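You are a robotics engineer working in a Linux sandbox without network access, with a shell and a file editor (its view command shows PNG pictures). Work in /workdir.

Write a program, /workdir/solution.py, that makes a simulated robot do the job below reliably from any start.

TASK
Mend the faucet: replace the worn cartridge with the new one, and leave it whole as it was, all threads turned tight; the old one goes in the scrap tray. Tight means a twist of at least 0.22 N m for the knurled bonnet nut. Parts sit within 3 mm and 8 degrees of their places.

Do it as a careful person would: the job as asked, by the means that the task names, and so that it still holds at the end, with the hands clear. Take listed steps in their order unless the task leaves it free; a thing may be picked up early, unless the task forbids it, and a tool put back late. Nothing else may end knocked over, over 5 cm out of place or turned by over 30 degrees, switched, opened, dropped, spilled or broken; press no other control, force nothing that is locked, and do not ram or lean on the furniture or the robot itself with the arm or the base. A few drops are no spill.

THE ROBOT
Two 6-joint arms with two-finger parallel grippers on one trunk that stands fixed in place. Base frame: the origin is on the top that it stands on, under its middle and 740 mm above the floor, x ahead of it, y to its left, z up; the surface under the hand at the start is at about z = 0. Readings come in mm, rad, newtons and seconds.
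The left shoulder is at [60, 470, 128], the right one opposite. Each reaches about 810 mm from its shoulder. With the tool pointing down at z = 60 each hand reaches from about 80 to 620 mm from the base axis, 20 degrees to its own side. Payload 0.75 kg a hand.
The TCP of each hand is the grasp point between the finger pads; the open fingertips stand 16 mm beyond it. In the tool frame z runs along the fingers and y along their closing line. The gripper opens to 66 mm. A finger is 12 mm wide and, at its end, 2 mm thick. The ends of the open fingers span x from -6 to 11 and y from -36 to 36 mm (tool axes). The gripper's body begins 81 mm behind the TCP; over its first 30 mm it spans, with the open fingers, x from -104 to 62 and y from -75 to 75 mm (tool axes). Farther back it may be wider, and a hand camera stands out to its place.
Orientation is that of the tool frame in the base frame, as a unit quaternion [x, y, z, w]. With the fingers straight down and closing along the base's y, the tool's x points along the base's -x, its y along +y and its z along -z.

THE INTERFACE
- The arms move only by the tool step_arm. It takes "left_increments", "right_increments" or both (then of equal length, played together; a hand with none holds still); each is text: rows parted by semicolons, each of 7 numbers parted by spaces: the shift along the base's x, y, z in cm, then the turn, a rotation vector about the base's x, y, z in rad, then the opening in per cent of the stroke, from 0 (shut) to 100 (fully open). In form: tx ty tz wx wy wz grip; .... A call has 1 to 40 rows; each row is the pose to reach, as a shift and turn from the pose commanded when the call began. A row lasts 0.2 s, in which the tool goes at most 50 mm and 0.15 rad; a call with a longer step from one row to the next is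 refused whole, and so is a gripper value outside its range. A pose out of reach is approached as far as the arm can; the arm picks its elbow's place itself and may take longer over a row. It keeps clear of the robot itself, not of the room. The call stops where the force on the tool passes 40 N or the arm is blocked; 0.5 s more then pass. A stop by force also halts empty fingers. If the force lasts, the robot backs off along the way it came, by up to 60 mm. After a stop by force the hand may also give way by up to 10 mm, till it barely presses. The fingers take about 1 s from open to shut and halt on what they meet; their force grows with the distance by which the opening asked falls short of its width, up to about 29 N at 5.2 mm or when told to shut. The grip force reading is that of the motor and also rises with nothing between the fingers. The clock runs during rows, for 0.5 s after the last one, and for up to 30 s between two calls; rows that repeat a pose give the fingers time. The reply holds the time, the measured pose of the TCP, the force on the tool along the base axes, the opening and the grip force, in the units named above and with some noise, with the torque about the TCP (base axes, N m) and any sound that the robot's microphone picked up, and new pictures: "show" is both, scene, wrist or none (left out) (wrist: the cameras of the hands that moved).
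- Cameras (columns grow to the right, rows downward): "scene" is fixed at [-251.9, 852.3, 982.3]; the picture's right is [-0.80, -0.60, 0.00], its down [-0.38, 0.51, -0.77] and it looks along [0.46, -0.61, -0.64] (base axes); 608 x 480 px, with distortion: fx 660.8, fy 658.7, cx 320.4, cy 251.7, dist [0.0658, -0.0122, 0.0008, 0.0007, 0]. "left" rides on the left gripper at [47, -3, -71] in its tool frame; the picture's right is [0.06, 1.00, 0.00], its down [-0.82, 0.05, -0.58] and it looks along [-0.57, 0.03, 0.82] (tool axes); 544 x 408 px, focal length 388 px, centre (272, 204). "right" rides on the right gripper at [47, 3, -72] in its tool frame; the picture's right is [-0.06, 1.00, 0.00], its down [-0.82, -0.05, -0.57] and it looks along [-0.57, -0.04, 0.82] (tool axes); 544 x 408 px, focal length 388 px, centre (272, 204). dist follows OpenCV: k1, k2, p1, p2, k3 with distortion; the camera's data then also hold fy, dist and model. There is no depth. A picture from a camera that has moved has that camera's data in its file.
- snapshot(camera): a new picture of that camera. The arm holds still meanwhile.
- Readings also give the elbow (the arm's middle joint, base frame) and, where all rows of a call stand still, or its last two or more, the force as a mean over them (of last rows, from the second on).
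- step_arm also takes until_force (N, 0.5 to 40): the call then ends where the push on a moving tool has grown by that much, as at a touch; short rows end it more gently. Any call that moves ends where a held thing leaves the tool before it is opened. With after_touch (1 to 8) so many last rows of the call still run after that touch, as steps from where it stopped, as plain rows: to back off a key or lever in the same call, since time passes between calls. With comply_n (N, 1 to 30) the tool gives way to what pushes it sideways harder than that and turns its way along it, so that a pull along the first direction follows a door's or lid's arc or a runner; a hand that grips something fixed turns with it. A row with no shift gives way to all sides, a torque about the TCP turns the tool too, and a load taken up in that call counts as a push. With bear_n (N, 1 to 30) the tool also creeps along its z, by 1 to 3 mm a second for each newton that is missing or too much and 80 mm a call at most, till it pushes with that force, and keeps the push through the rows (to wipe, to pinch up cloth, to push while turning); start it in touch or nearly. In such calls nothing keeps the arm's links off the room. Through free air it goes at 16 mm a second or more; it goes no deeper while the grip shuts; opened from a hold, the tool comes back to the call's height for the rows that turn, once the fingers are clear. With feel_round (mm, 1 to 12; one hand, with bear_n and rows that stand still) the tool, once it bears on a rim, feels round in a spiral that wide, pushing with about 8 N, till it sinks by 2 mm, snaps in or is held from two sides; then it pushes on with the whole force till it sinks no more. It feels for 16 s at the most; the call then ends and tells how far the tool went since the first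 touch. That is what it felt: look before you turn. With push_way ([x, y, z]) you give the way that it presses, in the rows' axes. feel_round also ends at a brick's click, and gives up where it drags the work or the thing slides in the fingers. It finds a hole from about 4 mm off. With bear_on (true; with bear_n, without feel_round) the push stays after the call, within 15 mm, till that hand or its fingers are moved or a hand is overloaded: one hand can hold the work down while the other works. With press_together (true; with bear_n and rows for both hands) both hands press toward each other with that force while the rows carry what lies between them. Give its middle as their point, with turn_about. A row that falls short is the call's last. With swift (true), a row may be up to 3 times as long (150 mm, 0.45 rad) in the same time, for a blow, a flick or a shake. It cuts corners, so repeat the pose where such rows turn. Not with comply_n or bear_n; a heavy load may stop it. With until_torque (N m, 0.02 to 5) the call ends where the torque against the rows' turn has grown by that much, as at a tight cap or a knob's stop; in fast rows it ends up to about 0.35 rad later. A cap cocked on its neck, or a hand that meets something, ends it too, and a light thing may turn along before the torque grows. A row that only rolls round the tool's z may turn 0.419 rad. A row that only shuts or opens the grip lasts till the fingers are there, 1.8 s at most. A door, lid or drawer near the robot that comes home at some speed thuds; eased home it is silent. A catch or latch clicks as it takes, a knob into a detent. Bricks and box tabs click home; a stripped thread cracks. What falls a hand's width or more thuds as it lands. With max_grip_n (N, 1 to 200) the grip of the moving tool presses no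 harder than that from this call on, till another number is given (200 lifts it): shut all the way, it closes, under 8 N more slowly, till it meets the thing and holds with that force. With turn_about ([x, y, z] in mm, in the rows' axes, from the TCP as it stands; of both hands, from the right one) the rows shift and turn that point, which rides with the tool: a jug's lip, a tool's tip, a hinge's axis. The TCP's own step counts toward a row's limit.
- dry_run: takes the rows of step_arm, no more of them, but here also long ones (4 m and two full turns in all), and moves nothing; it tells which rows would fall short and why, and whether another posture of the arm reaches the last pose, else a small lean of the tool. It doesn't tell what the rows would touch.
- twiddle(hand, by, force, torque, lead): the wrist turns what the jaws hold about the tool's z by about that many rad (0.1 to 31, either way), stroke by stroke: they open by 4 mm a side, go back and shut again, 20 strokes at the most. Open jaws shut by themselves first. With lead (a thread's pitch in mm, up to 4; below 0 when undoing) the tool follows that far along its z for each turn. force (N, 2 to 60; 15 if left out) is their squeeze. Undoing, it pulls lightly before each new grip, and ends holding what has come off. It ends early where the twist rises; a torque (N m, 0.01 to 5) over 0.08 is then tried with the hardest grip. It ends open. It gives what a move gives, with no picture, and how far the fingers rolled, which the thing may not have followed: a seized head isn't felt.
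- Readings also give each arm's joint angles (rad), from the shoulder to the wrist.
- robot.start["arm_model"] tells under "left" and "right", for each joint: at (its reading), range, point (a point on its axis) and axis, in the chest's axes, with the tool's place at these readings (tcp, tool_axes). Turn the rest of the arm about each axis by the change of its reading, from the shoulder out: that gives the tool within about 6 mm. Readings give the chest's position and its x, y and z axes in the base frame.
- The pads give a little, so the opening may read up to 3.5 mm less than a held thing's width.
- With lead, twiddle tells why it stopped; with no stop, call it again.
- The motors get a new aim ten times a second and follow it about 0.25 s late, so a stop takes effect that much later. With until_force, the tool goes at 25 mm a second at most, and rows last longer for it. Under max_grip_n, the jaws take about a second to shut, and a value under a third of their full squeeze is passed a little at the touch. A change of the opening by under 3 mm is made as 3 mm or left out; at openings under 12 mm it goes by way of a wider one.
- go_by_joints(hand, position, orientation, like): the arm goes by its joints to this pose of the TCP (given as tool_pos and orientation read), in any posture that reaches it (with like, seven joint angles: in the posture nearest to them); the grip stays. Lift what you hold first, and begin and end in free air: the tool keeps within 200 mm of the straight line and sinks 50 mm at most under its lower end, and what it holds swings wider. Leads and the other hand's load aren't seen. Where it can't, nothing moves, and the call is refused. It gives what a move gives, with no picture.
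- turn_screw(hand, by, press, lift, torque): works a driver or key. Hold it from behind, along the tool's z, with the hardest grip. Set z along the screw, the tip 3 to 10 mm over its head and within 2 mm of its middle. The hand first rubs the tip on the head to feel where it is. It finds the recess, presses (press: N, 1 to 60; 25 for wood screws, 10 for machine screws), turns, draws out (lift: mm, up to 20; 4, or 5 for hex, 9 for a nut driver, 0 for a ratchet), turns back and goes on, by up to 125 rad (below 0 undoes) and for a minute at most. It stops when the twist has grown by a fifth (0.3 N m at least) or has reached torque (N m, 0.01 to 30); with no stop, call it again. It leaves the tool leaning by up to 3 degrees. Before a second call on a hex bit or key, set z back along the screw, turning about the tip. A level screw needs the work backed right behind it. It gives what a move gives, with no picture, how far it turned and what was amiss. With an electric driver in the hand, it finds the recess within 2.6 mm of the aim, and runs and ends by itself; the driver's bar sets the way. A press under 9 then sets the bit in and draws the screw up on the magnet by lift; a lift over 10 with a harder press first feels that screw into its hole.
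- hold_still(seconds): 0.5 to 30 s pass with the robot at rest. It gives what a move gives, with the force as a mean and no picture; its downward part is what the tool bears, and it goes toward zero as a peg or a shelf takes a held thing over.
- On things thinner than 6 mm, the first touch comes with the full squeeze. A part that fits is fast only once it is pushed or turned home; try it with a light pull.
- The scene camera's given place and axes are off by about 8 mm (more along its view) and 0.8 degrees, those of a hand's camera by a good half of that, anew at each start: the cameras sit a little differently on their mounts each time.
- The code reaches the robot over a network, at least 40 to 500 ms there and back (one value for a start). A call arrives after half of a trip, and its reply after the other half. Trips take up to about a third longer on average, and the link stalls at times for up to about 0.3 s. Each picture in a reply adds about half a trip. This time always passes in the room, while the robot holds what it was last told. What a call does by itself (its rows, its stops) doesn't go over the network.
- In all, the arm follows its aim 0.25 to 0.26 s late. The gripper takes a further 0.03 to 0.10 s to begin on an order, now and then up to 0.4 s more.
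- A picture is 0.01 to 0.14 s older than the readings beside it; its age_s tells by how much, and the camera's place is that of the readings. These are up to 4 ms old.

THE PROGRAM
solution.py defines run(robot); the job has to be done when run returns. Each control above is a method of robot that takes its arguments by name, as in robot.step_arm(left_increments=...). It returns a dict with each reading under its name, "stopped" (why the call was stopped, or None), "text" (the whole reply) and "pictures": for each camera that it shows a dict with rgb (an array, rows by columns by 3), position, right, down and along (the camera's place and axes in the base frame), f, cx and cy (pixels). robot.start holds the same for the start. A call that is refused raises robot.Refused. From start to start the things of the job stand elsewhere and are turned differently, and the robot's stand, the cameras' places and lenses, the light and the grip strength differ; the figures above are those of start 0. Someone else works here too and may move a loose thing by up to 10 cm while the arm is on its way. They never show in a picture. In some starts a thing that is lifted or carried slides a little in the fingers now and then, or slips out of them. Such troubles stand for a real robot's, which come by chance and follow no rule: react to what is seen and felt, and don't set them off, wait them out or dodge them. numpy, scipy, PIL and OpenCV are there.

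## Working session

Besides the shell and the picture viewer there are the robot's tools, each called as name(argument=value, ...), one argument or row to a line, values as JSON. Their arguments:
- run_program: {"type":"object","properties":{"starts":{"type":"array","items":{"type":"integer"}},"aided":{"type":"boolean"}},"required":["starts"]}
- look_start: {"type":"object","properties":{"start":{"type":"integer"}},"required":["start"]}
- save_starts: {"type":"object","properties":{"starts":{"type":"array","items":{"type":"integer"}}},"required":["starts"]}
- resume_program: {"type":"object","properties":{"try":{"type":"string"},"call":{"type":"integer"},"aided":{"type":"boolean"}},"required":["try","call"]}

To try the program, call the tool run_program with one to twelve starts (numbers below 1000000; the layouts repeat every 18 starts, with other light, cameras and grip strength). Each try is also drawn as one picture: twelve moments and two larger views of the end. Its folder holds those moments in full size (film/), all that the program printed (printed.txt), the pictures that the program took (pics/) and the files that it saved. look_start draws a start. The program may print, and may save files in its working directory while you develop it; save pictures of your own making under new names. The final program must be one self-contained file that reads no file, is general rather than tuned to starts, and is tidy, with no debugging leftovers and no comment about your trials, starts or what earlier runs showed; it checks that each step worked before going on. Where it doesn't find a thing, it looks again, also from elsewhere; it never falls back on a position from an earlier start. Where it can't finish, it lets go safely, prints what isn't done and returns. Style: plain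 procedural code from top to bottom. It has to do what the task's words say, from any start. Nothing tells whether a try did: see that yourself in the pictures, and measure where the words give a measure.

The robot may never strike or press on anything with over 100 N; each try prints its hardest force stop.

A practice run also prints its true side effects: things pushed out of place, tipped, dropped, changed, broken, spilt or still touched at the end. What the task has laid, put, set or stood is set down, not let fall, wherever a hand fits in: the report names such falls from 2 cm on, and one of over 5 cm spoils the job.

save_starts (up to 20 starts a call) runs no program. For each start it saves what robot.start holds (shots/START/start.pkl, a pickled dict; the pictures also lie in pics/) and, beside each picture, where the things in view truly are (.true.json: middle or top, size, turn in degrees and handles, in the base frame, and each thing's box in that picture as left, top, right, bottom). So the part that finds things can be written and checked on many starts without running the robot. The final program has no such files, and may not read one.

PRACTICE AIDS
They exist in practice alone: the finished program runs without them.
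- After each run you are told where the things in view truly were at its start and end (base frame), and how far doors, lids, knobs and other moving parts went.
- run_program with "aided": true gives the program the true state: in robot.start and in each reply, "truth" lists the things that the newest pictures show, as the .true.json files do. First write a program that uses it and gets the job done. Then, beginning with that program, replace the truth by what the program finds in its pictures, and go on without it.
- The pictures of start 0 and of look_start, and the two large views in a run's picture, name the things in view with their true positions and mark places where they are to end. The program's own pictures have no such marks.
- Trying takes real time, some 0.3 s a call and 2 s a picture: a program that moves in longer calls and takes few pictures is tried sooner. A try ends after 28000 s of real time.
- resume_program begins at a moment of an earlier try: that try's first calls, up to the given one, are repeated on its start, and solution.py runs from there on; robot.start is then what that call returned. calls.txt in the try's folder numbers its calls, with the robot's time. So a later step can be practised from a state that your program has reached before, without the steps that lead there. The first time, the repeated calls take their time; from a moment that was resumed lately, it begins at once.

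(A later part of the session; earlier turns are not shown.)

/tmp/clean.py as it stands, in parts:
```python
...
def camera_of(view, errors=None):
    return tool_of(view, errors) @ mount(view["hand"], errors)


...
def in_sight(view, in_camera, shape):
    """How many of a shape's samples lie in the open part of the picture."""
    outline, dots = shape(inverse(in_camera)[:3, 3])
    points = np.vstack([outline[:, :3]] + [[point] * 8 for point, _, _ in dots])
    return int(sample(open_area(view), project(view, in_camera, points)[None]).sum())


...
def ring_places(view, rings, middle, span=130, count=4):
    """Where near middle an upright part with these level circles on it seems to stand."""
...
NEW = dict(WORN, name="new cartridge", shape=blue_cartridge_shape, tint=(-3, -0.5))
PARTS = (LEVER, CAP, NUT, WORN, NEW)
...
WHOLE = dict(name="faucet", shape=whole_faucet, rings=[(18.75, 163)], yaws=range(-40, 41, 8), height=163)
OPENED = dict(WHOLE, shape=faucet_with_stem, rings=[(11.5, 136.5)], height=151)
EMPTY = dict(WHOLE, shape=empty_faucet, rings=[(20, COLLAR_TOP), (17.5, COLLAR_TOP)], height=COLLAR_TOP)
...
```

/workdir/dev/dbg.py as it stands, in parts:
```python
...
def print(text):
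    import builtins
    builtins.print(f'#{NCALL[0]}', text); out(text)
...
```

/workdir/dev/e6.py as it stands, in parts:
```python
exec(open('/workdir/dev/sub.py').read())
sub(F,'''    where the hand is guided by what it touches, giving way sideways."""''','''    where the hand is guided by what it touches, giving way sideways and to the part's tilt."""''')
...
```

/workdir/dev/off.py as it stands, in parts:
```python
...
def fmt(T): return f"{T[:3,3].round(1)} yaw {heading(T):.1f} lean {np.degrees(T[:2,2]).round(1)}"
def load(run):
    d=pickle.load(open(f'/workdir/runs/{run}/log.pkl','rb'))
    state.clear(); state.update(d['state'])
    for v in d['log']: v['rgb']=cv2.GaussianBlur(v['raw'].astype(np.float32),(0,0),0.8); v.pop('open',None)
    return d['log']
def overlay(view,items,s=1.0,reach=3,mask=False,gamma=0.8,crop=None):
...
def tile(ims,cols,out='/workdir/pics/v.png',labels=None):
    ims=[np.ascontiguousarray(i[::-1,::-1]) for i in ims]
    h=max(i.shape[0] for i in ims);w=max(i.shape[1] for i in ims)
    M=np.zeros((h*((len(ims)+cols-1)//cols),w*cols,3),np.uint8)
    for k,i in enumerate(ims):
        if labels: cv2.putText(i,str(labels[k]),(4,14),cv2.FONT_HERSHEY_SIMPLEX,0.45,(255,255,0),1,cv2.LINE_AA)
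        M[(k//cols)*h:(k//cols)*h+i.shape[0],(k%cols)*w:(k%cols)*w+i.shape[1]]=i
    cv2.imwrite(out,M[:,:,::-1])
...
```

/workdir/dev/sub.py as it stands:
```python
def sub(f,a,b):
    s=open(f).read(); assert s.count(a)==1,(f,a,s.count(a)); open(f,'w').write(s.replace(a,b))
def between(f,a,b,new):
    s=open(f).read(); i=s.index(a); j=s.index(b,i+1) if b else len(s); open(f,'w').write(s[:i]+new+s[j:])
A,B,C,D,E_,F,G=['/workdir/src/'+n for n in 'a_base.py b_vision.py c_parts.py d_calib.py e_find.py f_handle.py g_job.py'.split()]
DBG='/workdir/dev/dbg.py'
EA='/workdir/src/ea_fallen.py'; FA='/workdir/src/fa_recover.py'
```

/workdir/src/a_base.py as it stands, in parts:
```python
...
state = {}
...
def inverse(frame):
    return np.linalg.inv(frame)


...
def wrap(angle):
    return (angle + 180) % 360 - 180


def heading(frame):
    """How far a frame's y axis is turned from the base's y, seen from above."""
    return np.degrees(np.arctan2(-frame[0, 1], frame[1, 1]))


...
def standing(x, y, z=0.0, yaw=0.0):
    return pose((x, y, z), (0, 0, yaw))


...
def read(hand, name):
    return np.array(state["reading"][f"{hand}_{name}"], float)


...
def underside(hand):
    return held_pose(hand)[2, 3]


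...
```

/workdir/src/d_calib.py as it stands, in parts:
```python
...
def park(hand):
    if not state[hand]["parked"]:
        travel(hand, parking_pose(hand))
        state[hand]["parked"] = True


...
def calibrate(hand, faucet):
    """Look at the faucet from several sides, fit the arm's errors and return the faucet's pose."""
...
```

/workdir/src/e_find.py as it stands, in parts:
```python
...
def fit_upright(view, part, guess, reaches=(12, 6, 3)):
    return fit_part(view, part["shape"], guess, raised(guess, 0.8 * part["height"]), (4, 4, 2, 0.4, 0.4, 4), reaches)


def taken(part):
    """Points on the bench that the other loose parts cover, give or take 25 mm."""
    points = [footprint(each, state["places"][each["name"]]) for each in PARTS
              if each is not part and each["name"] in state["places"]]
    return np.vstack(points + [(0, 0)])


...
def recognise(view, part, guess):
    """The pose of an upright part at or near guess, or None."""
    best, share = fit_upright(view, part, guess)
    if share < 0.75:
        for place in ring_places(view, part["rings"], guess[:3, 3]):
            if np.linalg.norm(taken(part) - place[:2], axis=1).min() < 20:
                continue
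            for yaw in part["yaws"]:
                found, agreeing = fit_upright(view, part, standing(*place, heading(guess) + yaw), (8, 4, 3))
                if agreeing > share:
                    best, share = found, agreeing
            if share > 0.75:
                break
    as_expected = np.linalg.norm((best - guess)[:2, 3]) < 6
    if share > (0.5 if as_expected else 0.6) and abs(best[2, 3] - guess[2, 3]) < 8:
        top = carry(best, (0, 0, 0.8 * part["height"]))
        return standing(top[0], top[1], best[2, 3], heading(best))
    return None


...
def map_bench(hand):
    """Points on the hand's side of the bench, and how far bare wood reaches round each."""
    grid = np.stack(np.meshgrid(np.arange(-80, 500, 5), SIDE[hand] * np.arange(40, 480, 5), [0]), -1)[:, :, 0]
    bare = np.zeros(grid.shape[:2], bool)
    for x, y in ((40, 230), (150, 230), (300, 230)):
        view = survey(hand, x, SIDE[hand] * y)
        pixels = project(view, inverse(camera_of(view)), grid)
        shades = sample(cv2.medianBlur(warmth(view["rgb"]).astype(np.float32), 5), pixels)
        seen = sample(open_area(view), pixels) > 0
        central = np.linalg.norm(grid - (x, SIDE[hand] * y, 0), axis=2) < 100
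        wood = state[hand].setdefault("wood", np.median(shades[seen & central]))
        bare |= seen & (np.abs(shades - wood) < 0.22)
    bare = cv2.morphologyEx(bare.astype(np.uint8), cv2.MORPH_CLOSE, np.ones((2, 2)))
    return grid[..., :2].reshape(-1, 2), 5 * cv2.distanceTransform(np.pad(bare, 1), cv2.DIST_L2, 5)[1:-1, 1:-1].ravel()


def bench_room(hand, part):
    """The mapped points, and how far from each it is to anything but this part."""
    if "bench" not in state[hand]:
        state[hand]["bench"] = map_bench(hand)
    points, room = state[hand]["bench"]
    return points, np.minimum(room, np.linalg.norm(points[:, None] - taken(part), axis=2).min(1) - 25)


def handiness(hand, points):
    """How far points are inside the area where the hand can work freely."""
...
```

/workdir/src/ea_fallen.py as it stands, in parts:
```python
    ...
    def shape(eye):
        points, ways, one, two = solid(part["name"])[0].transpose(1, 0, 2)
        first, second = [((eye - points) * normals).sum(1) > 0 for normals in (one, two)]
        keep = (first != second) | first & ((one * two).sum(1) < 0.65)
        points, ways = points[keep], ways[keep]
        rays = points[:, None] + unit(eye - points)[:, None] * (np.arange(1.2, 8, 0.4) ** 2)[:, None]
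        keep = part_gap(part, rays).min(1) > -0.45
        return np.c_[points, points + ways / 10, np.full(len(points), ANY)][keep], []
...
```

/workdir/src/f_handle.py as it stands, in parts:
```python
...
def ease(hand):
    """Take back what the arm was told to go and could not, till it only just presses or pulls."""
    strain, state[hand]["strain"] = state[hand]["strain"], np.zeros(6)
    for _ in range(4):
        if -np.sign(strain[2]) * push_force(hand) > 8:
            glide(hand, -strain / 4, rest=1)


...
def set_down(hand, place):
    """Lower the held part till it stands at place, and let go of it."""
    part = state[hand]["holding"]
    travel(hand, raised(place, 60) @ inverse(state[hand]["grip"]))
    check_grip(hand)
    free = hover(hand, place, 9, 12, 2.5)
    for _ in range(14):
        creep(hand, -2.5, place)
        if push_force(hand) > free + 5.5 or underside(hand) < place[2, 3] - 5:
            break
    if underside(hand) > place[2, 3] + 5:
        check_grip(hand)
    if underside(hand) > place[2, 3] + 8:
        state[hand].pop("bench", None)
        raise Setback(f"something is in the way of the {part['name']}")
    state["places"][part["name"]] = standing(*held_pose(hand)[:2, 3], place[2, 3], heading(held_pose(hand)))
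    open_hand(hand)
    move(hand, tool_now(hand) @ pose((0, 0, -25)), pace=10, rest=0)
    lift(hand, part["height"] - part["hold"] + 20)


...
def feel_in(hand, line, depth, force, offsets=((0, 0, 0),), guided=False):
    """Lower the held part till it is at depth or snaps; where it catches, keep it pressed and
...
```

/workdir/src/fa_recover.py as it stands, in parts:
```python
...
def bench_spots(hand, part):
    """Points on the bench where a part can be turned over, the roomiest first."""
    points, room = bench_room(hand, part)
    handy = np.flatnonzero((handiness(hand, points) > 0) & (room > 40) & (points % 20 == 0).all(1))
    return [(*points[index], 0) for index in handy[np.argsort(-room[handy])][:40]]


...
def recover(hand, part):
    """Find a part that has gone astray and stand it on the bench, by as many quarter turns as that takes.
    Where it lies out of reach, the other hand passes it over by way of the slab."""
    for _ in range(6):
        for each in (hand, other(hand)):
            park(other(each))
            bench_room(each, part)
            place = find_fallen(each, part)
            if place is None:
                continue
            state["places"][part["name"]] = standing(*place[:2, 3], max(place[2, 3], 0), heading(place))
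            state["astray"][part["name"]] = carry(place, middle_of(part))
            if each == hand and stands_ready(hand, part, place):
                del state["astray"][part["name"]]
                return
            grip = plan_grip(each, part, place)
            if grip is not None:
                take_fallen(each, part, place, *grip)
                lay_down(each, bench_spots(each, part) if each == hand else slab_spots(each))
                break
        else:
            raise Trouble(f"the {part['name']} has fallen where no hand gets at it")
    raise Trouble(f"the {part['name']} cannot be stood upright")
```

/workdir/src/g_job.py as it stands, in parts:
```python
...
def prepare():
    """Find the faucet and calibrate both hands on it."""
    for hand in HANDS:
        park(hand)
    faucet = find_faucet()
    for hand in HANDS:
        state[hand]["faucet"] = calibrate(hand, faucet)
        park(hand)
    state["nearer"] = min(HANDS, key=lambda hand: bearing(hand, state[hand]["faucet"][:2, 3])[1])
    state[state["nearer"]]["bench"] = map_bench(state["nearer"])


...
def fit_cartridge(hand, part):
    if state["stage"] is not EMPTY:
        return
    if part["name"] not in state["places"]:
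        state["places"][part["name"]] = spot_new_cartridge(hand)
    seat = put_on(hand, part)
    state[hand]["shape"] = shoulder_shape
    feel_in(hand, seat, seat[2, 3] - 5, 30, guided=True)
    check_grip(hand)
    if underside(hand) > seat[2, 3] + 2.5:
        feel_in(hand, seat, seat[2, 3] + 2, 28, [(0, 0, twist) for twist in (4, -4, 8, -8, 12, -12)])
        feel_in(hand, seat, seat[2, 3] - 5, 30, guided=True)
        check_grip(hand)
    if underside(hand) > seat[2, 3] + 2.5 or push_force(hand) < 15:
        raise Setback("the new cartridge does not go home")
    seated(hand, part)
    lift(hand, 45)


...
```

View /workdir/pics/v.png

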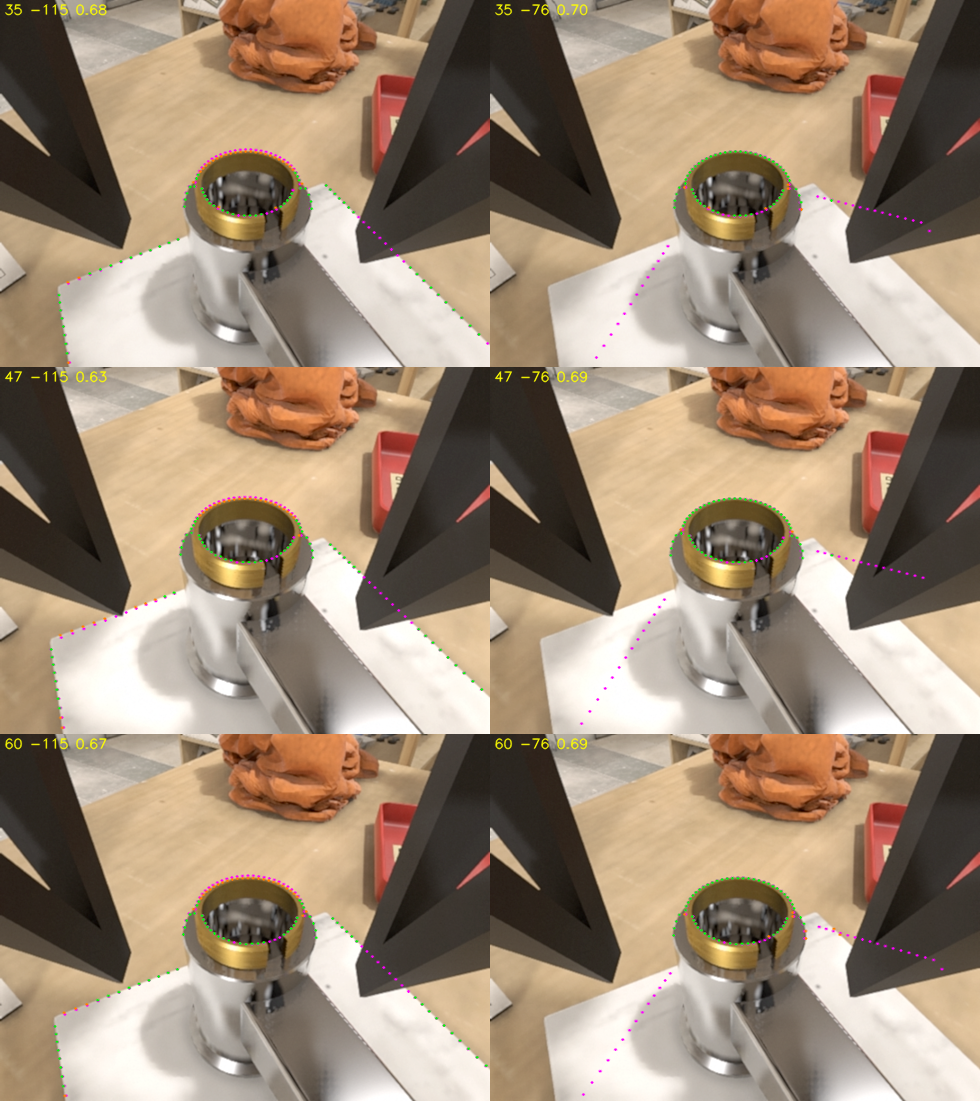

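```bash
cd /workdir; cat > dev/t61.py <<'E'
exec(open('/workdir/dev/off.py').read())
import os
from multiprocessing import Pool
def one(run):
    try: L=load(run)
    except Exception as e: return []
    rows=[]
    for k,v in enumerate(L):
        if 'locate_faucet' not in v['who'] and not ('locate<locate_fa' in v['who']): continue
        h=v['hand']; state[h]['errors']=v['errors']
        tr={t['name']:t for t in v['truth'] or []}
        if 'faucet' not in tr: continue
        g=state[h]['faucet']; g=standing(*g[:3,3],tr['faucet']['yaw'])
        res=[]
        for name,st in (('W',WHOLE),('O',OPENED),('E',EMPTY)):
            f,s=fit_upright(v,st,g); res.append((s,name,st,f))
        s,name,st,f=max(res,key=lambda r:r[0])
        n=lambda f,s: s*max(in_sight(v,inverse(camera_of(v))@f,st['shape']),50)
        w=[]
        for yaw in (-40,-32,-24,-16,16,24,32,40):
            f2,s2=fit_upright(v,st,standing(*f[:3,3],heading(g)+yaw),(8,4,3))
            if abs(wrap(heading(f2)-heading(f)))>5: w.append((s2,n(f2,s2)))
        w=np.array(w or [(0,0)])
        rows.append((run,k,h[0],name,round(s,2),round(w[:,0].max(),2),round(n(f,s)),round(w[:,1].max())))
    return rows
if __name__=='__main__':
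    runs=[r for r in sorted(os.listdir('/workdir/runs')) if r[:3] in('051','052')]
    with Pool(os.cpu_count()) as p: R=sum(p.map(one,runs),[])
    print(len(R))
    for nm in 'WOE':
        a=np.array([r[4:] for r in R if r[3]==nm])
        print(nm,len(a),'share min/med',a[:,0].min(),np.median(a[:,0]),'share margin min',(a[:,0]-a[:,1]).min().round(2),'count min',a[:,2].min(),'count ratio max',(a[:,3]/a[:,2]).max().round(2))
    for r in sorted(R,key=lambda r:r[4]-r[5])[:14]: print(r)
E
nproc; time python3 dev/t61.py
```

```text
2
196
W 22 share min/med 0.48 0.89 share margin min 0.04 count min 61.0 count ratio max 0.82
O 136 share min/med 0.34 0.85 share margin min -0.13 count min 29.0 count ratio max 1.28
E 38 share min/med 0.4 0.75 share margin min -0.06 count min 45.0 count ratio max 0.94
('051_start2009', 23, 'l', 'O', 0.55, np.float64(0.68), 54, 66)
('051_start2006', 28, 'r', 'O', 0.39, np.float64(0.51), 29, 37)
('051_start2001', 28, 'r', 'O', 0.44, np.float64(0.5), 39, 39)
('052_start2034', 47, 'l', 'E', 0.63, np.float64(0.69), 63, 59)
('052_start2024', 24, 'l', 'O', 0.62, np.float64(0.65), 68, 67)
('052_start2024', 28, 'r', 'O', 0.44, np.float64(0.47), 33, 36)
('052_start2052', 36, 'l', 'E', 0.67, np.float64(0.69), 70, 58)
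('052_start2034', 60, 'l', 'E', 0.67, np.float64(0.68), 68, 58)
('051_start2006', 18, 'l', 'O', 0.34, np.float64(0.34), 38, 41)
('052_start2034', 35, 'l', 'E', 0.67, np.float64(0.67), 68, 57)
('051_start2003', 23, 'l', 'O', 0.58, np.float64(0.57), 62, 65)
('052_start2013', 24, 'r', 'O', 0.58, np.float64(0.57), 63, 64)
('052_start2024', 21, 'l', 'O', 0.59, np.float64(0.56), 64, 63)
('052_start2013', 27, 'r', 'O', 0.6, np.float64(0.57), 65, 65)
real	0m25.465s
user	0m47.372s
sys	0m2.079s
```

```bash
cd /workdir; cat > dev/t62.py <<'E'
import re,os,sys
for r in sorted(os.listdir('/workdir/runs')):
    if not re.match(sys.argv[1],r): continue
    try: t=open(f'/workdir/runs/{r}/trace.txt').read().split('\n')
    except: continue
    tr=None;o=[]
    for l in t:
        m=re.search(r'look \d+ .*?faucet \[[^]]*\] yaw (\S+)',l)
        if m: tr=float(m[1])
        m=re.search(r'locate #(\d+) (WHOLE|OPENED|EMPTY) (\[[^]]*\]) yaw (\S+) .*moved (\[[^]]*\]) tilt \S+ looks (\d+)',l)
        if m and tr is not None:
            d=(float(m[4])-tr+180)%360-180
            o.append(f"{m[2][0]}{d:.0f}"+('*'*(int(m[6])-1)))
    print(r[4:],' '.join(o))
E
python3 dev/t62.py '05[12]'
cat > dev/t63.py <<'E'
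exec(open('/workdir/dev/off.py').read())
ims=[];lab=[]
for run,k in (('051_start2009',23),('051_start2006',28),('052_start2024',24),('051_start2006',18),('051_start2001',28),('052_start2013',24)):
    L=load(run); v=L[k]; h=v['hand']; state[h]['errors']=v['errors']
    tr={t['name']:t for t in v['truth'] or []}
    g=state[h]['faucet']; g=standing(*g[:3,3],tr['faucet']['yaw'])
    f,s=fit_upright(v,OPENED,g)
    T=inverse(camera_of(v))@f
    print(run,k,v['who'],fmt(g),fmt(f),round(s,2))
    ims.append(overlay(v,[(faucet_with_stem,T)],s=0.9)); lab.append(f'{run} {k} {s:.2f}')
tile(ims,2,labels=lab)
E
python3 dev/t63.py
```

```text
start2000 W2 O2 O2 O2 E-0 O2 O2 O2
start2001 W-1 O-1 O-1 O-1 E-1 O-1 O-1 O-1
start2002 W1 O0 O0 O-0 E0 O0 O0 O0
start2003 W-1 O-1 O-0 O0 E-1 O-1 O-0 O-0
start2004 W1 O0 O0 O0 E2 O0 O0 O0
start2005 W0 O0 O1 O0 E-0 O0 O0 O0 O0
start2006 W1 O1 O1 O-1 E1 O1 O1 O1
start2007 W2 O2 O1 O-1 E1 O1 O1 O2
start2008 W0 O0 O0 O0 E0 O0 O0 O0 O0
start2009 W-0 O-1 O-1 O-2 E-0 O-0 O-0 O-0
start2010 W-2 O-2 O-1 O1 E-1 E-1 O-1 O-1 O-2
start2011 W1 O0 O0 O-1 E0 O-0 O-0 O-0 O-0
start2012 W-0 O-0 O-0 O-1 E-0 O-0 O0 O0
start2013 W0 O0 O0 O0 E0 O-0 O0 O0
start2014 W0 O0 O-0 O0 E-0 O1 O1 O1
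start2015 W0 O-0 O-0 O0 E1 O0 O-0 O-0
start2016 W0 O-1 O-0 O-0 E1 O-0 O-0 O-1
start2017 W-0 O-0 O-0 O-0 E0 O0 O0 O0
start2019 W-1 O-1 O-1 O-2 E-1 O-1 O-2 O-2
start2024 W1 O1 O0 O0 E0 O0 O0 O0
start2032 W0 O0 O0 O0 E-2 O-1 O0 O0
start2033 W0 O0 O0 O-0 E-0 O-0 O-0 O0 O0
start2034 W0 O-1 O-1 O-0 E1 E40 E1 O-0 O0 O-1
start2052 W0 O-1 O-1 O-1 E40
051_start2009 23 look_at<locate<locate_faucet<take_off<remove<put_aside<persist<do_step<d [289.3  89.    0.7] yaw -85.0 lean [0. 0.] [288.   92.   -0.5] yaw -86.0 lean [ 0.4 -0.6] 0.55
051_start2006 28 look_at<locate<locate_faucet<take_off<remove<scrap<persist<do_step<do_st [283.7 147.7   0.9] yaw -89.0 lean [0. 0.] [284.5 145.7   3.2] yaw -90.5 lean [-0.1  0. ] 0.39
052_start2024 24 look_at<locate<locate_faucet<unscrew_nut<remove<put_aside<persist<do_ste [295.5 149.7   0.9] yaw -90.0 lean [0. 0.] [293.9 154.1   0. ] yaw -89.4 lean [ 0.2 -1.3] 0.62
051_start2006 18 look_at<locate<locate_faucet<take_off<remove<put_aside<persist<do_step<d [297.6 144.9   0.9] yaw -90.0 lean [0. 0.] [294.1 142.9   0.7] yaw -89.3 lean [0.5 0. ] 0.34
051_start2001 28 look_at<locate<locate_faucet<take_off<remove<scrap<persist<do_step<do_st [394.9  69.5   0.7] yaw -133.0 lean [ 0. -0.] [396.3  74.1  -0.3] yaw -132.8 lean [ 0.3 -0.2] 0.44
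052_start2013 24 look_at<locate<locate_faucet<take_off<remove<put_aside<persist<do_step<d [315.5 -69.1   0.9] yaw -83.0 lean [0. 0.] [313.4 -66.4   2.8] yaw -83.4 lean [ 0.2 -1.2] 0.58
```

View /workdir/pics/v.png

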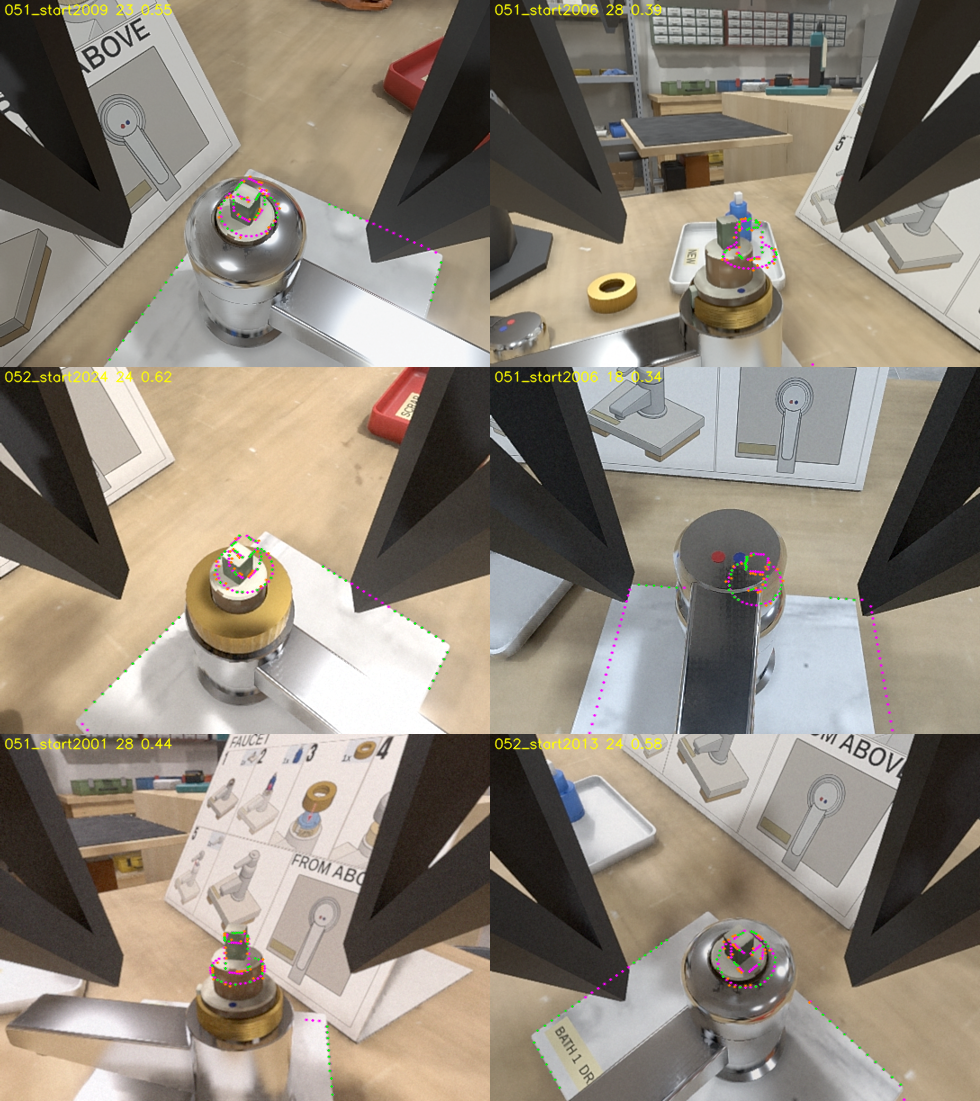

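```bash
cd /workdir; grep -n 'recognise\|"yaws"' src/*.py | cut -c1-150; sed -n 1,139p src/d_calib.py | sed -n '/def find_faucet/,/^def calibrate/p'; sed -n 550,576p runs/052_start2052/trace.txt | cut -c1-170
```

```text
src/e_find.py:19:def recognise(view, part, guess):
src/e_find.py:26:            for yaw in part["yaws"]:
src/e_find.py:61:        found = recognise(view, part, guess)
src/e_find.py:64:            found = recognise(look_at(hand, top, yaw, tilt, 150, floor), part, found)
src/e_find.py:96:            found = recognise(view, NEW, guess)
src/f_handle.py:105:        for twist in (0, -9, 9) if len(part["yaws"]) > 1 else (0,):
src/f_handle.py:177:    if len(part["yaws"]) > 1:
def find_faucet():
    for x, y, yaw in ((220, 240, -60), (280, 160, -70), (170, 160, -50), (200, 260, -20)):
        for hand in HANDS:
            move(hand, pointing((x, SIDE[hand] * y, 290), SIDE[hand] * yaw))
            view = look(hand)
            calibrate_mount(hand, [view])
            faucet = spot_faucet(view, standing(290, 0), range(0, 360, 15))
            park(hand)
            if faucet is not None:
                top = carry(faucet, (0, 0, LEVER["seat"]))
                return standing(top[0], top[1], 0, heading(faucet))
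    raise Trouble("the faucet was not found")


def viewpoint(hand, target, yaw, tilt, distance):
    """The tool pose from which the camera has a point in the clear part of its picture."""
    in_tool = carry(state[hand]["mount"], np.array([0, -0.1, 1]) * distance)
    tool = pointing((0, 0, 0), yaw, tilt)
    return pose(np.array(target) - carry(tool, in_tool)) @ tool


def calibrate(hand, faucet):
**   pull #452 True 11 steps Fz -20..-4 side 5
#453 move<lift<carry_clear<dr l t=679.3 p=[370.8 -12.4 191.7] yaw=-59.6 z=[  9.8 -15.9] u=[373.4 -15.7 135.7] F=[-0.7, 0.1, -3.6] T=[-0.09, -0.01, -0.02] w=21.4 stops so 
#454 ease<stand_back<draw_out r t=680.3 p=[385.9 -67.   54.2] yaw=-70.0 z=[11.7 30.7] F=[-4.5, -7.5, 18.1] T=[0.1, -0.04, 0.02] w=0.0 stops so far: 1, the hardest at 40 N
#455 ease<stand_back<draw_out r t=681.3 p=[386.  -66.7  54.3] yaw=-70.0 z=[11.6 31. ] F=[-1.1, -3.1, 11.9] T=[-0.03, 0.03, 0.0] w=0.0 stops so far: 1, the hardest at 40 N
#456 ease<stand_back<draw_out r t=682.3 p=[385.9 -66.3  54.4] yaw=-69.8 z=[11.4 31.1] F=[-0.2, -0.4, 5.8] T=[-0.07, 0.07, -0.02] w=0.0 stops so far: 1, the hardest at 40 
#457 move<stand_back<draw_out r t=684.4 p=[ 356.6 -121.8  123.9] yaw=-67.3 z=[ 8.3 26.1] F=[3.6, 2.9, -1.4] T=[0.06, -0.09, 0.03] w=0.0 stops so far: 1, the hardest at 40
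#458 move<stand_back<draw_out r t=687.6 p=[ 273.7 -473.2  284.5] yaw=-0.4 z=[-2.   1.7] F=[-1.1, 1.1, -2.9] T=[0.01, -0.09, -0.08] w=0.0 stops so far: 1, the hardest at 4
#459 set_grip<open_hand<stand r t=689.6 p=[ 273.9 -473.9  285.3] yaw=-0.4 z=[-1.8  1.7] F=[-0.1, -0.2, -1.3] T=[0.04, 0.01, -0.04] w=66.0 stops so far: 1, the hardest at 
#460 move<travel<look_at<surv l t=690.5 p=[370.7 -12.2 207.8] yaw=-59.6 z=[ 10.2 -16.4] u=[373.7 -16.1 151.9] F=[-3.4, 3.3, -3.0] T=[-0.05, -0.02, -0.02] w=21.4 stops so 
#461 move<travel<look_at<surv l t=695.5 p=[145.4 189.5 243.7] yaw=-83.9 z=[4.4 4. ] u=[148.  207.4 190.5] F=[1.1, -4.1, 0.5] T=[-0.04, -0.06, -0.09] w=21.4 stops so far: 
#462 move<travel<look_at<surv l t=698.4 p=[ 39.1 282.2 257.3] yaw=-94.6 z=[ 1.4 13.1] u=[ 41.6 308.5 207.7] F=[0.3, -2.4, 0.8] T=[-0.11, -0.09, -0.05] w=21.4 stops so far
#463 look<look<look_at<survey l t=699.4 p=[ 39.  282.4 257.3] yaw=-94.6 z=[ 1.4 13.1] u=[ 41.5 308.7 207.7] F=[-0.5, -2.4, 0.9] T=[-0.03, -0.03, 0.02] w=21.4 stops so far
   look 43 faucet [344.0, 4.0, 59.0] yaw -117.0 tilt 0 z [0.0, 117.0]; new cartridge [46.0, 296.0, 236.0] yaw -116.0 tilt 26 z [197.0, 276.0]; knurled bonnet nut [214.0, 
#464 move<travel<look_at<surv l t=701.7 p=[122.6 280.6 239.7] yaw=-70.1 z=[-5.  14.3] u=[113.3 307.1 191.1] F=[-1.4, 2.4, -2.5] T=[0.08, 0.01, -0.08] w=21.4 stops so far:
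#465 look<look<look_at<survey l t=702.8 p=[122.7 280.5 239.8] yaw=-70.0 z=[-5.1 14.2] u=[113.3 306.9 191.2] F=[-0.7, 2.2, -1.0] T=[0.08, 0.02, -0.05] w=21.4 stops so far:
   look 44 faucet [344.0, 4.0, 59.0] yaw -117.0 tilt 0 z [0.0, 117.0]; new cartridge [123.0, 293.0, 219.0] yaw -92.0 tilt 28 z [179.0, 259.0]; knurled bonnet nut [214.0, 
#466 move<travel<look_at<surv l t=705.7 p=[256.1 261.8 240.1] yaw=-44.8 z=[-10.7  10.3] u=[236.2 281.3 191.4] F=[-3.9, 2.7, -3.4] T=[-0.1, -0.07, -0.08] w=21.4 stops so f
#467 look<look<look_at<survey l t=706.7 p=[256.2 261.6 240.2] yaw=-44.8 z=[-10.7  10.3] u=[236.4 281.2 191.4] F=[-3.0, 3.1, -3.2] T=[-0.12, -0.07, -0.07] w=21.4 stops so 
   look 45 faucet [344.0, 4.0, 59.0] yaw -117.0 tilt 0 z [0.0, 117.0]; new cartridge [252.0, 270.0, 220.0] yaw -67.0 tilt 28 z [180.0, 260.0]; knurled bonnet nut [214.0, 
#468 look<look<check_grip<lay l t=707.8 p=[256.4 261.5 240.4] yaw=-44.7 z=[-10.7  10.3] u=[236.6 281.  191.6] F=[-3.3, 3.0, -3.1] T=[-0.06, -0.05, -0.02] w=21.4 stops so 
   look 46 faucet [344.0, 4.0, 59.0] yaw -117.0 tilt 0 z [0.0, 117.0]; new cartridge [252.0, 270.0, 220.0] yaw -67.0 tilt 28 z [180.0, 260.0]; knurled bonnet nut [214.0, 
**   check_grip #468 0.79 [  2.   -0.4 -57. ] yaw -21.0 lean [0.7 0.6]
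** Stopped: there is no room to set the new cartridge down. Not done: fit the new cartridge, screw the bonnet nut tight, press on the dome cap, press on the lever.
#469 move<lift<take_away<clea l t=709.6 p=[255.  262.8 267.2] yaw=-44.8 z=[-10.9  10.5] u=[236.  280.7 216.5] F=[-2.4, 3.1, -3.2] T=[-0.06, -0.1, -0.05] w=21.4 stops so f
#470 look<look<check_grip<lay l t=710.7 p=[255.  262.7 267.3] yaw=-44.8 z=[-10.8  10.4] u=[236.2 280.6 216.5] F=[-2.1, 2.2, -3.3] T=[-0.06, -0.04, -0.05] w=21.4 stops so 
   look 47 faucet [344.0, 4.0, 59.0] yaw -117.0 tilt 0 z [0.0, 117.0]; new cartridge [251.0, 271.0, 247.0] yaw -67.0 tilt 28 z [207.0, 287.0]; knurled bonnet nut [214.0, 
**   check_grip #470 0.80 [  2.   -0.4 -57. ] yaw -21.0 lean [0.7 0.6]
```

```bash
cd /workdir; cat > dev/t64.py <<'E'
exec(open('/workdir/dev/off.py').read())
ims=[]
for run in ('052_start2052','052_start2034'):
    L=load(run)
    pts,room=state['left']['bench']
    print(run,state['left']['wood'],state['right'].get('wood'),room.max(),{k:v[:2,3].round() for k,v in state['places'].items()},state['nearer'])
    n=len(np.arange(-80,500,5))
    im=np.clip(room.reshape(-1,n)*3,0,255).astype(np.uint8)
    h=(handiness('left',pts)>0).reshape(-1,n)
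    im=np.dstack([im,im,np.maximum(im,h*90).astype(np.uint8)])
    ims.append(cv2.resize(im,None,fx=3,fy=3,interpolation=cv2.INTER_NEAREST)[::-1,::-1])
    print(len(bench_spots('left',NEW)), [tuple(int(x) for x in s[:2]) for s in bench_spots('left',NEW)[:10]])
    for v in L:
        if 'map_bench' in v['who'] and v['hand']=='left': ims.append(cv2.resize(v['raw'],None,fx=.6,fy=.6))
print(len(ims))
tile(ims,4)
E
python3 dev/t64.py
```

```text
052_start2052 -0.2072337 0.43699697 24.984497 {'lever': array([ 160., -265.]), 'dome cap': array([ 160., -149.]), 'bonnet nut': array([ 216., -330.]), 'worn cartridge': array([ 335., -276.]), 'new cartridge': array([374., -16.])} right
0 []
052_start2034 0.4199592 0.4643297 169.92249 {'worn cartridge': array([ 334., -278.])} right
40 [(120, 200), (140, 200), (100, 200), (80, 200), (100, 220), (160, 200), (120, 220), (140, 220), (80, 220), (160, 180)]
8
```

View /workdir/pics/v.png

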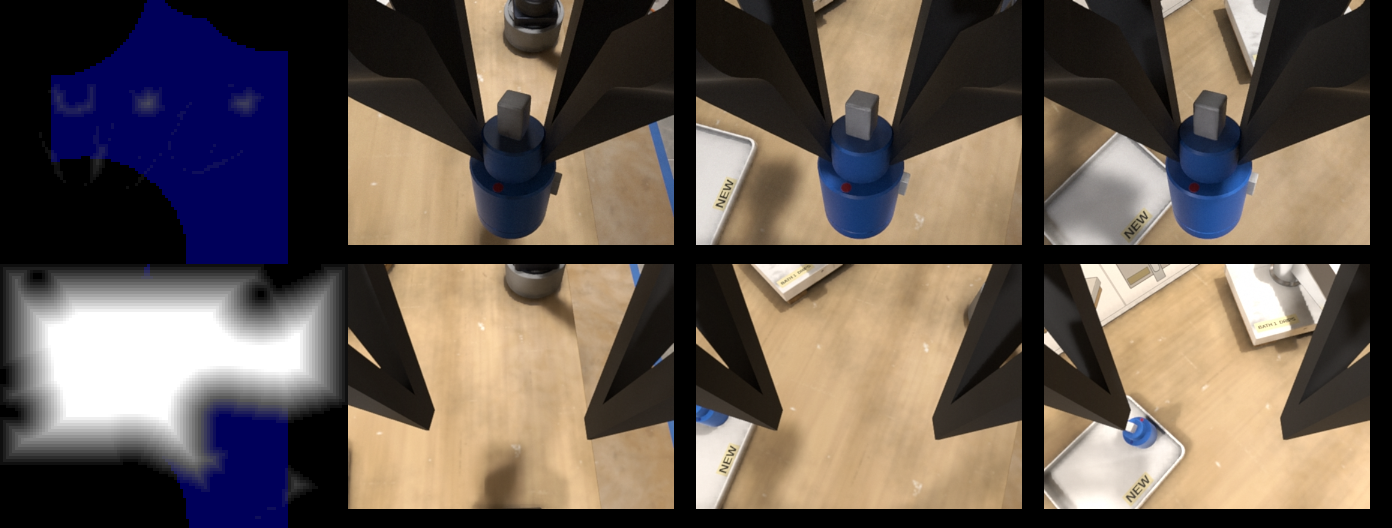

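```bash
cd /workdir; cp -r src src_old7; cat > dev/e60.py <<'E'
exec(open('/workdir/dev/sub.py').read())
between(E_,'def recognise(','    as_expected =','''def recognise(view, part, guess):
    """The pose of an upright part at or near guess, or None."""
    def support(fitted):
        return fitted[1] * max(in_sight(view, inverse(camera_of(view)) @ fitted[0], part["shape"]), 50)

    best, share = fit_upright(view, part, guess)
    if share < 0.75:
        for place in ring_places(view, part["rings"], guess[:3, 3]):
            if np.linalg.norm(taken(part) - place[:2], axis=1).min() < 20:
                continue
            unmoved_faucet = part not in PARTS and np.linalg.norm(place[:2] - guess[:2, 3]) < 10
            starts = [standing(*place, heading(guess) + yaw) for yaw in ([0] if unmoved_faucet else part["yaws"])]
            found, agreeing = max((fit_upright(view, part, start, (8, 4, 3)) for start in starts), key=support)
            if agreeing > share:
                best, share = found, agreeing
            if share > 0.75:
                break
''')
sub(E_,'''    if "bench" not in state[hand]:
        state[hand]["bench"] = map_bench(hand)
''','')
sub(E_,'''    bare = np.zeros(grid.shape[:2], bool)
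''','''    bare, wood = np.zeros(grid.shape[:2], bool), None
''')
sub(E_,'''        wood = state[hand].setdefault("wood", np.median(shades[seen & central]))
''','''        wood = np.median(shades[seen & central]) if wood is None else wood
''')
sub(F,'''        state[hand].pop("bench", None)
''','''        points, room = state[hand]["bench"]
        np.minimum(room, np.linalg.norm(points - place[:2, 3], axis=1) - 40, out=room)
''')
sub(FA,'''            bench_room(each, part)
''','')
sub(G,'''    """Find the faucet and calibrate both hands on it."""''','''    """Find the faucet, calibrate both hands on it and map the free bench on each side."""''')
sub(G,'''        state[hand]["faucet"] = calibrate(hand, faucet)
        park(hand)
''','''        state[hand]["faucet"] = calibrate(hand, faucet)
        state[hand]["bench"] = map_bench(hand)
        park(hand)
''')
sub(G,'''    state[state["nearer"]]["bench"] = map_bench(state["nearer"])
''','')
sub(G,'''    if underside(hand) > seat[2, 3] + 2.5:
        feel_in(''','''    if underside(hand) > seat[2, 3] + 2.5:
        ease(hand)
        feel_in(''')
E
python3 dev/e60.py; grep -n '"wood"\|"bench"' src/*.py | cut -c1-140; sed -n '/^def calibrate(/,$p' src/d_calib.py; sed -n 1,60p src/d_calib.py
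```

```text
src/e_find.py:162:    points, room = state[hand]["bench"]
src/ea_fallen.py:162:    return np.median(shades or [0]) - state[views[0]["hand"]]["wood"]
src/ea_fallen.py:213:        if "wood" not in view:
src/ea_fallen.py:214:            wood = (np.abs(warmth(view["rgb"]) - state[view["hand"]]["wood"]) < 0.2) * open_area(view)
src/ea_fallen.py:215:            view["wood"] = cv2.blur(wood.astype(np.float32), (90, 90))
src/ea_fallen.py:216:        near |= sample(view["wood"], project(view, inverse(camera_of(view)), points)[None])[0] > 0.25
src/f_handle.py:164:        points, room = state[hand]["bench"]
src/fa_recover.py:34:    points, room = state[hand]["bench"]
src/g_job.py:95:        state[hand]["bench"] = map_bench(hand)
def calibrate(hand, faucet):
    """Look at the faucet from several sides, fit the arm's errors and return the faucet's pose."""
    arm = state[hand]
    outward = bearing(hand, faucet[:2, 3])[0]
    views = []
    wishes = [(0, -15, 290), (0, 0, 230), (-90, 0, 220), (-45, 0, 220), (45, 0, 220), (90, 0, 220),
              (135, 0, 220), (0, 25, 220), (-30, 15, 260), (30, 15, 260), (0, 35, 260), (0, -5, 330)]
    for swing, tilt, distance in wishes:
        for extra in (0, 8, 16):
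            goal = viewpoint(hand, carry(faucet, (0, -10, 95)), outward + SIDE[hand] * swing, tilt + extra, distance)
            goal[2, 3] = max(goal[2, 3], 205)
            if route_leeway(hand, [goal]) > 0:
                move(hand, goal)
                views.append(look(hand))
                break
        if len(views) == 8:
            break
    if len(views) < 3:
        raise Trouble(f"the {hand} hand cannot get near the faucet")
    finger_sight = calibrate_mount(hand, views)
    founds = [spot_faucet(view, faucet, (0, -7, 7)) for view in views]
    seen = [None if found is None else inverse(camera_of(view)) @ found for view, found in zip(views, founds)]
    if sum(found is not None for found in seen) < 3:
        raise Setback(f"the {hand} hand does not see the faucet")

    def placed(values):
        return pose((*values[-3:-1], 0)) @ faucet @ pose(turn=(0, 0, values[-1]))

    def frames(values):
        in_cameras = [inverse(camera_of(view, values[:-3])) @ placed(values) for view in views]
        return in_cameras + [inverse(mount(hand, values[:-3]))]

    def disagreement(values):
        marks = np.vstack([np.c_[SLAB, np.full(4, SLAB_TOP)], (0, 0, 163), (0, 0, 163)])
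        gaps = [project(view, frame, marks) - project(view, found, marks)
                for view, found, frame in zip(views, seen, frames(values)) if found is not None]
        return np.r_[np.ravel(gaps) / 2, (values[8:11] - arm["errors"][8:11]) * 2, values / spread]

    spread = np.r_[ERROR_SPREAD, 100, 100, 30]
    values = least_squares(disagreement, np.r_[arm["errors"], 0, 0, 0], loss="soft_l1", x_scale=spread, max_nfev=20).x
    sights = [(view, whole_faucet) for view in views] + [finger_sight]
    values, agreeing = fit(sights, frames, values, spread, (10, 5, 3))
    visible = sum(in_sight(view, frame, whole_faucet) for view, frame in zip(views, frames(values)))
    if sum(agreeing[:-1]) < 0.5 * visible:
        raise Setback(f"the {hand} hand's views of the faucet do not agree")
    arm["errors"] = values[:-3]
    return placed(values)
# ---------------------------------------------------------------- finding the faucet, calibrating

TRAVEL_HEIGHT = 205.0


def lever_guesses(view, height):
    """Poses of a lever standing at this height that would explain a pair of red and blue dots."""
    level = height + LEVER_DOTS[0, 2]
    reds, blues = [patches(colour(view["rgb"]) * open_area(view), 0.22) for colour in (redness, blueness)]
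    guesses = []
    for red in on_level(view, reds[reds[:, 2] < 900, :2], level):
        for blue in on_level(view, blues[blues[:, 2] < 900, :2], level):
            gap = blue - red
            if 6.5 < np.linalg.norm(gap) < 9.8:
                yaw = np.degrees(np.arctan2(gap[1], gap[0]))
                guesses.append(standing(*(red + gap / 2)[:2], height, yaw) @ pose((0, -LEVER_DOTS[0, 1], 0)))
    return guesses


def travel(hand, goal):
    """Go to a pose by a way that passes over the things on the bench."""
    start = tool_now(hand)
    if np.linalg.norm((goal - start)[:2, 3]) > 45 or abs(wrap(heading(goal) - heading(start))) > 45:
        for end in (start, goal):
            if end[2, 3] < TRAVEL_HEIGHT - 8:
                move(hand, within_reach(hand, raised(end, TRAVEL_HEIGHT - end[2, 3])), rest=0)
    move(hand, within_reach(hand, goal))


def parking_pose(hand):
    return pointing(shoulder(hand) + (210, 0, 150), 0)


def park(hand):
    if not state[hand]["parked"]:
        travel(hand, parking_pose(hand))
        state[hand]["parked"] = True


def calibrate_mount(hand, views):
    """Place the camera on its mount by the open fingers, which all these views show alike."""
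    arm = state[hand]
    mounts = [inverse(view["tool"]) @ view["given"] for view in views]
    arm["mount"] = pose(np.mean([m[:3, 3] for m in mounts], 0), np.mean([turn_of(m) for m in mounts], 0))
    blend = dict(views[0], rgb=np.max([view["rgb"] for view in views], 0) / 2
                 + np.mean([view["rgb"] for view in views], 0) / 2)
    sight = blend, fingers(np.mean([view["width"] for view in views]))
    arm["errors"], _ = fit([sight], lambda errors: [inverse(mount(hand, errors))],
                           arm["errors"], ERROR_SPREAD, (40, 20, 8, 3))
    for view in views:
        view.pop("open", None)
    return sight


def spot_faucet(view, near, turns):
    """The whole faucet's pose if this view shows it, for a hand that may not be calibrated. It is sought
    by the lever's dots and then by the lever's round top, about a pose turned by each of the turns."""
    guesses = [raised(lever, -LEVER["seat"]) @ pose(turn=(0, 0, turn))
               for lever in lever_guesses(view, LEVER["seat"])[:6] for turn in (0, -7, 7)]
    guesses += [standing(*place, heading(near) + turn)
```

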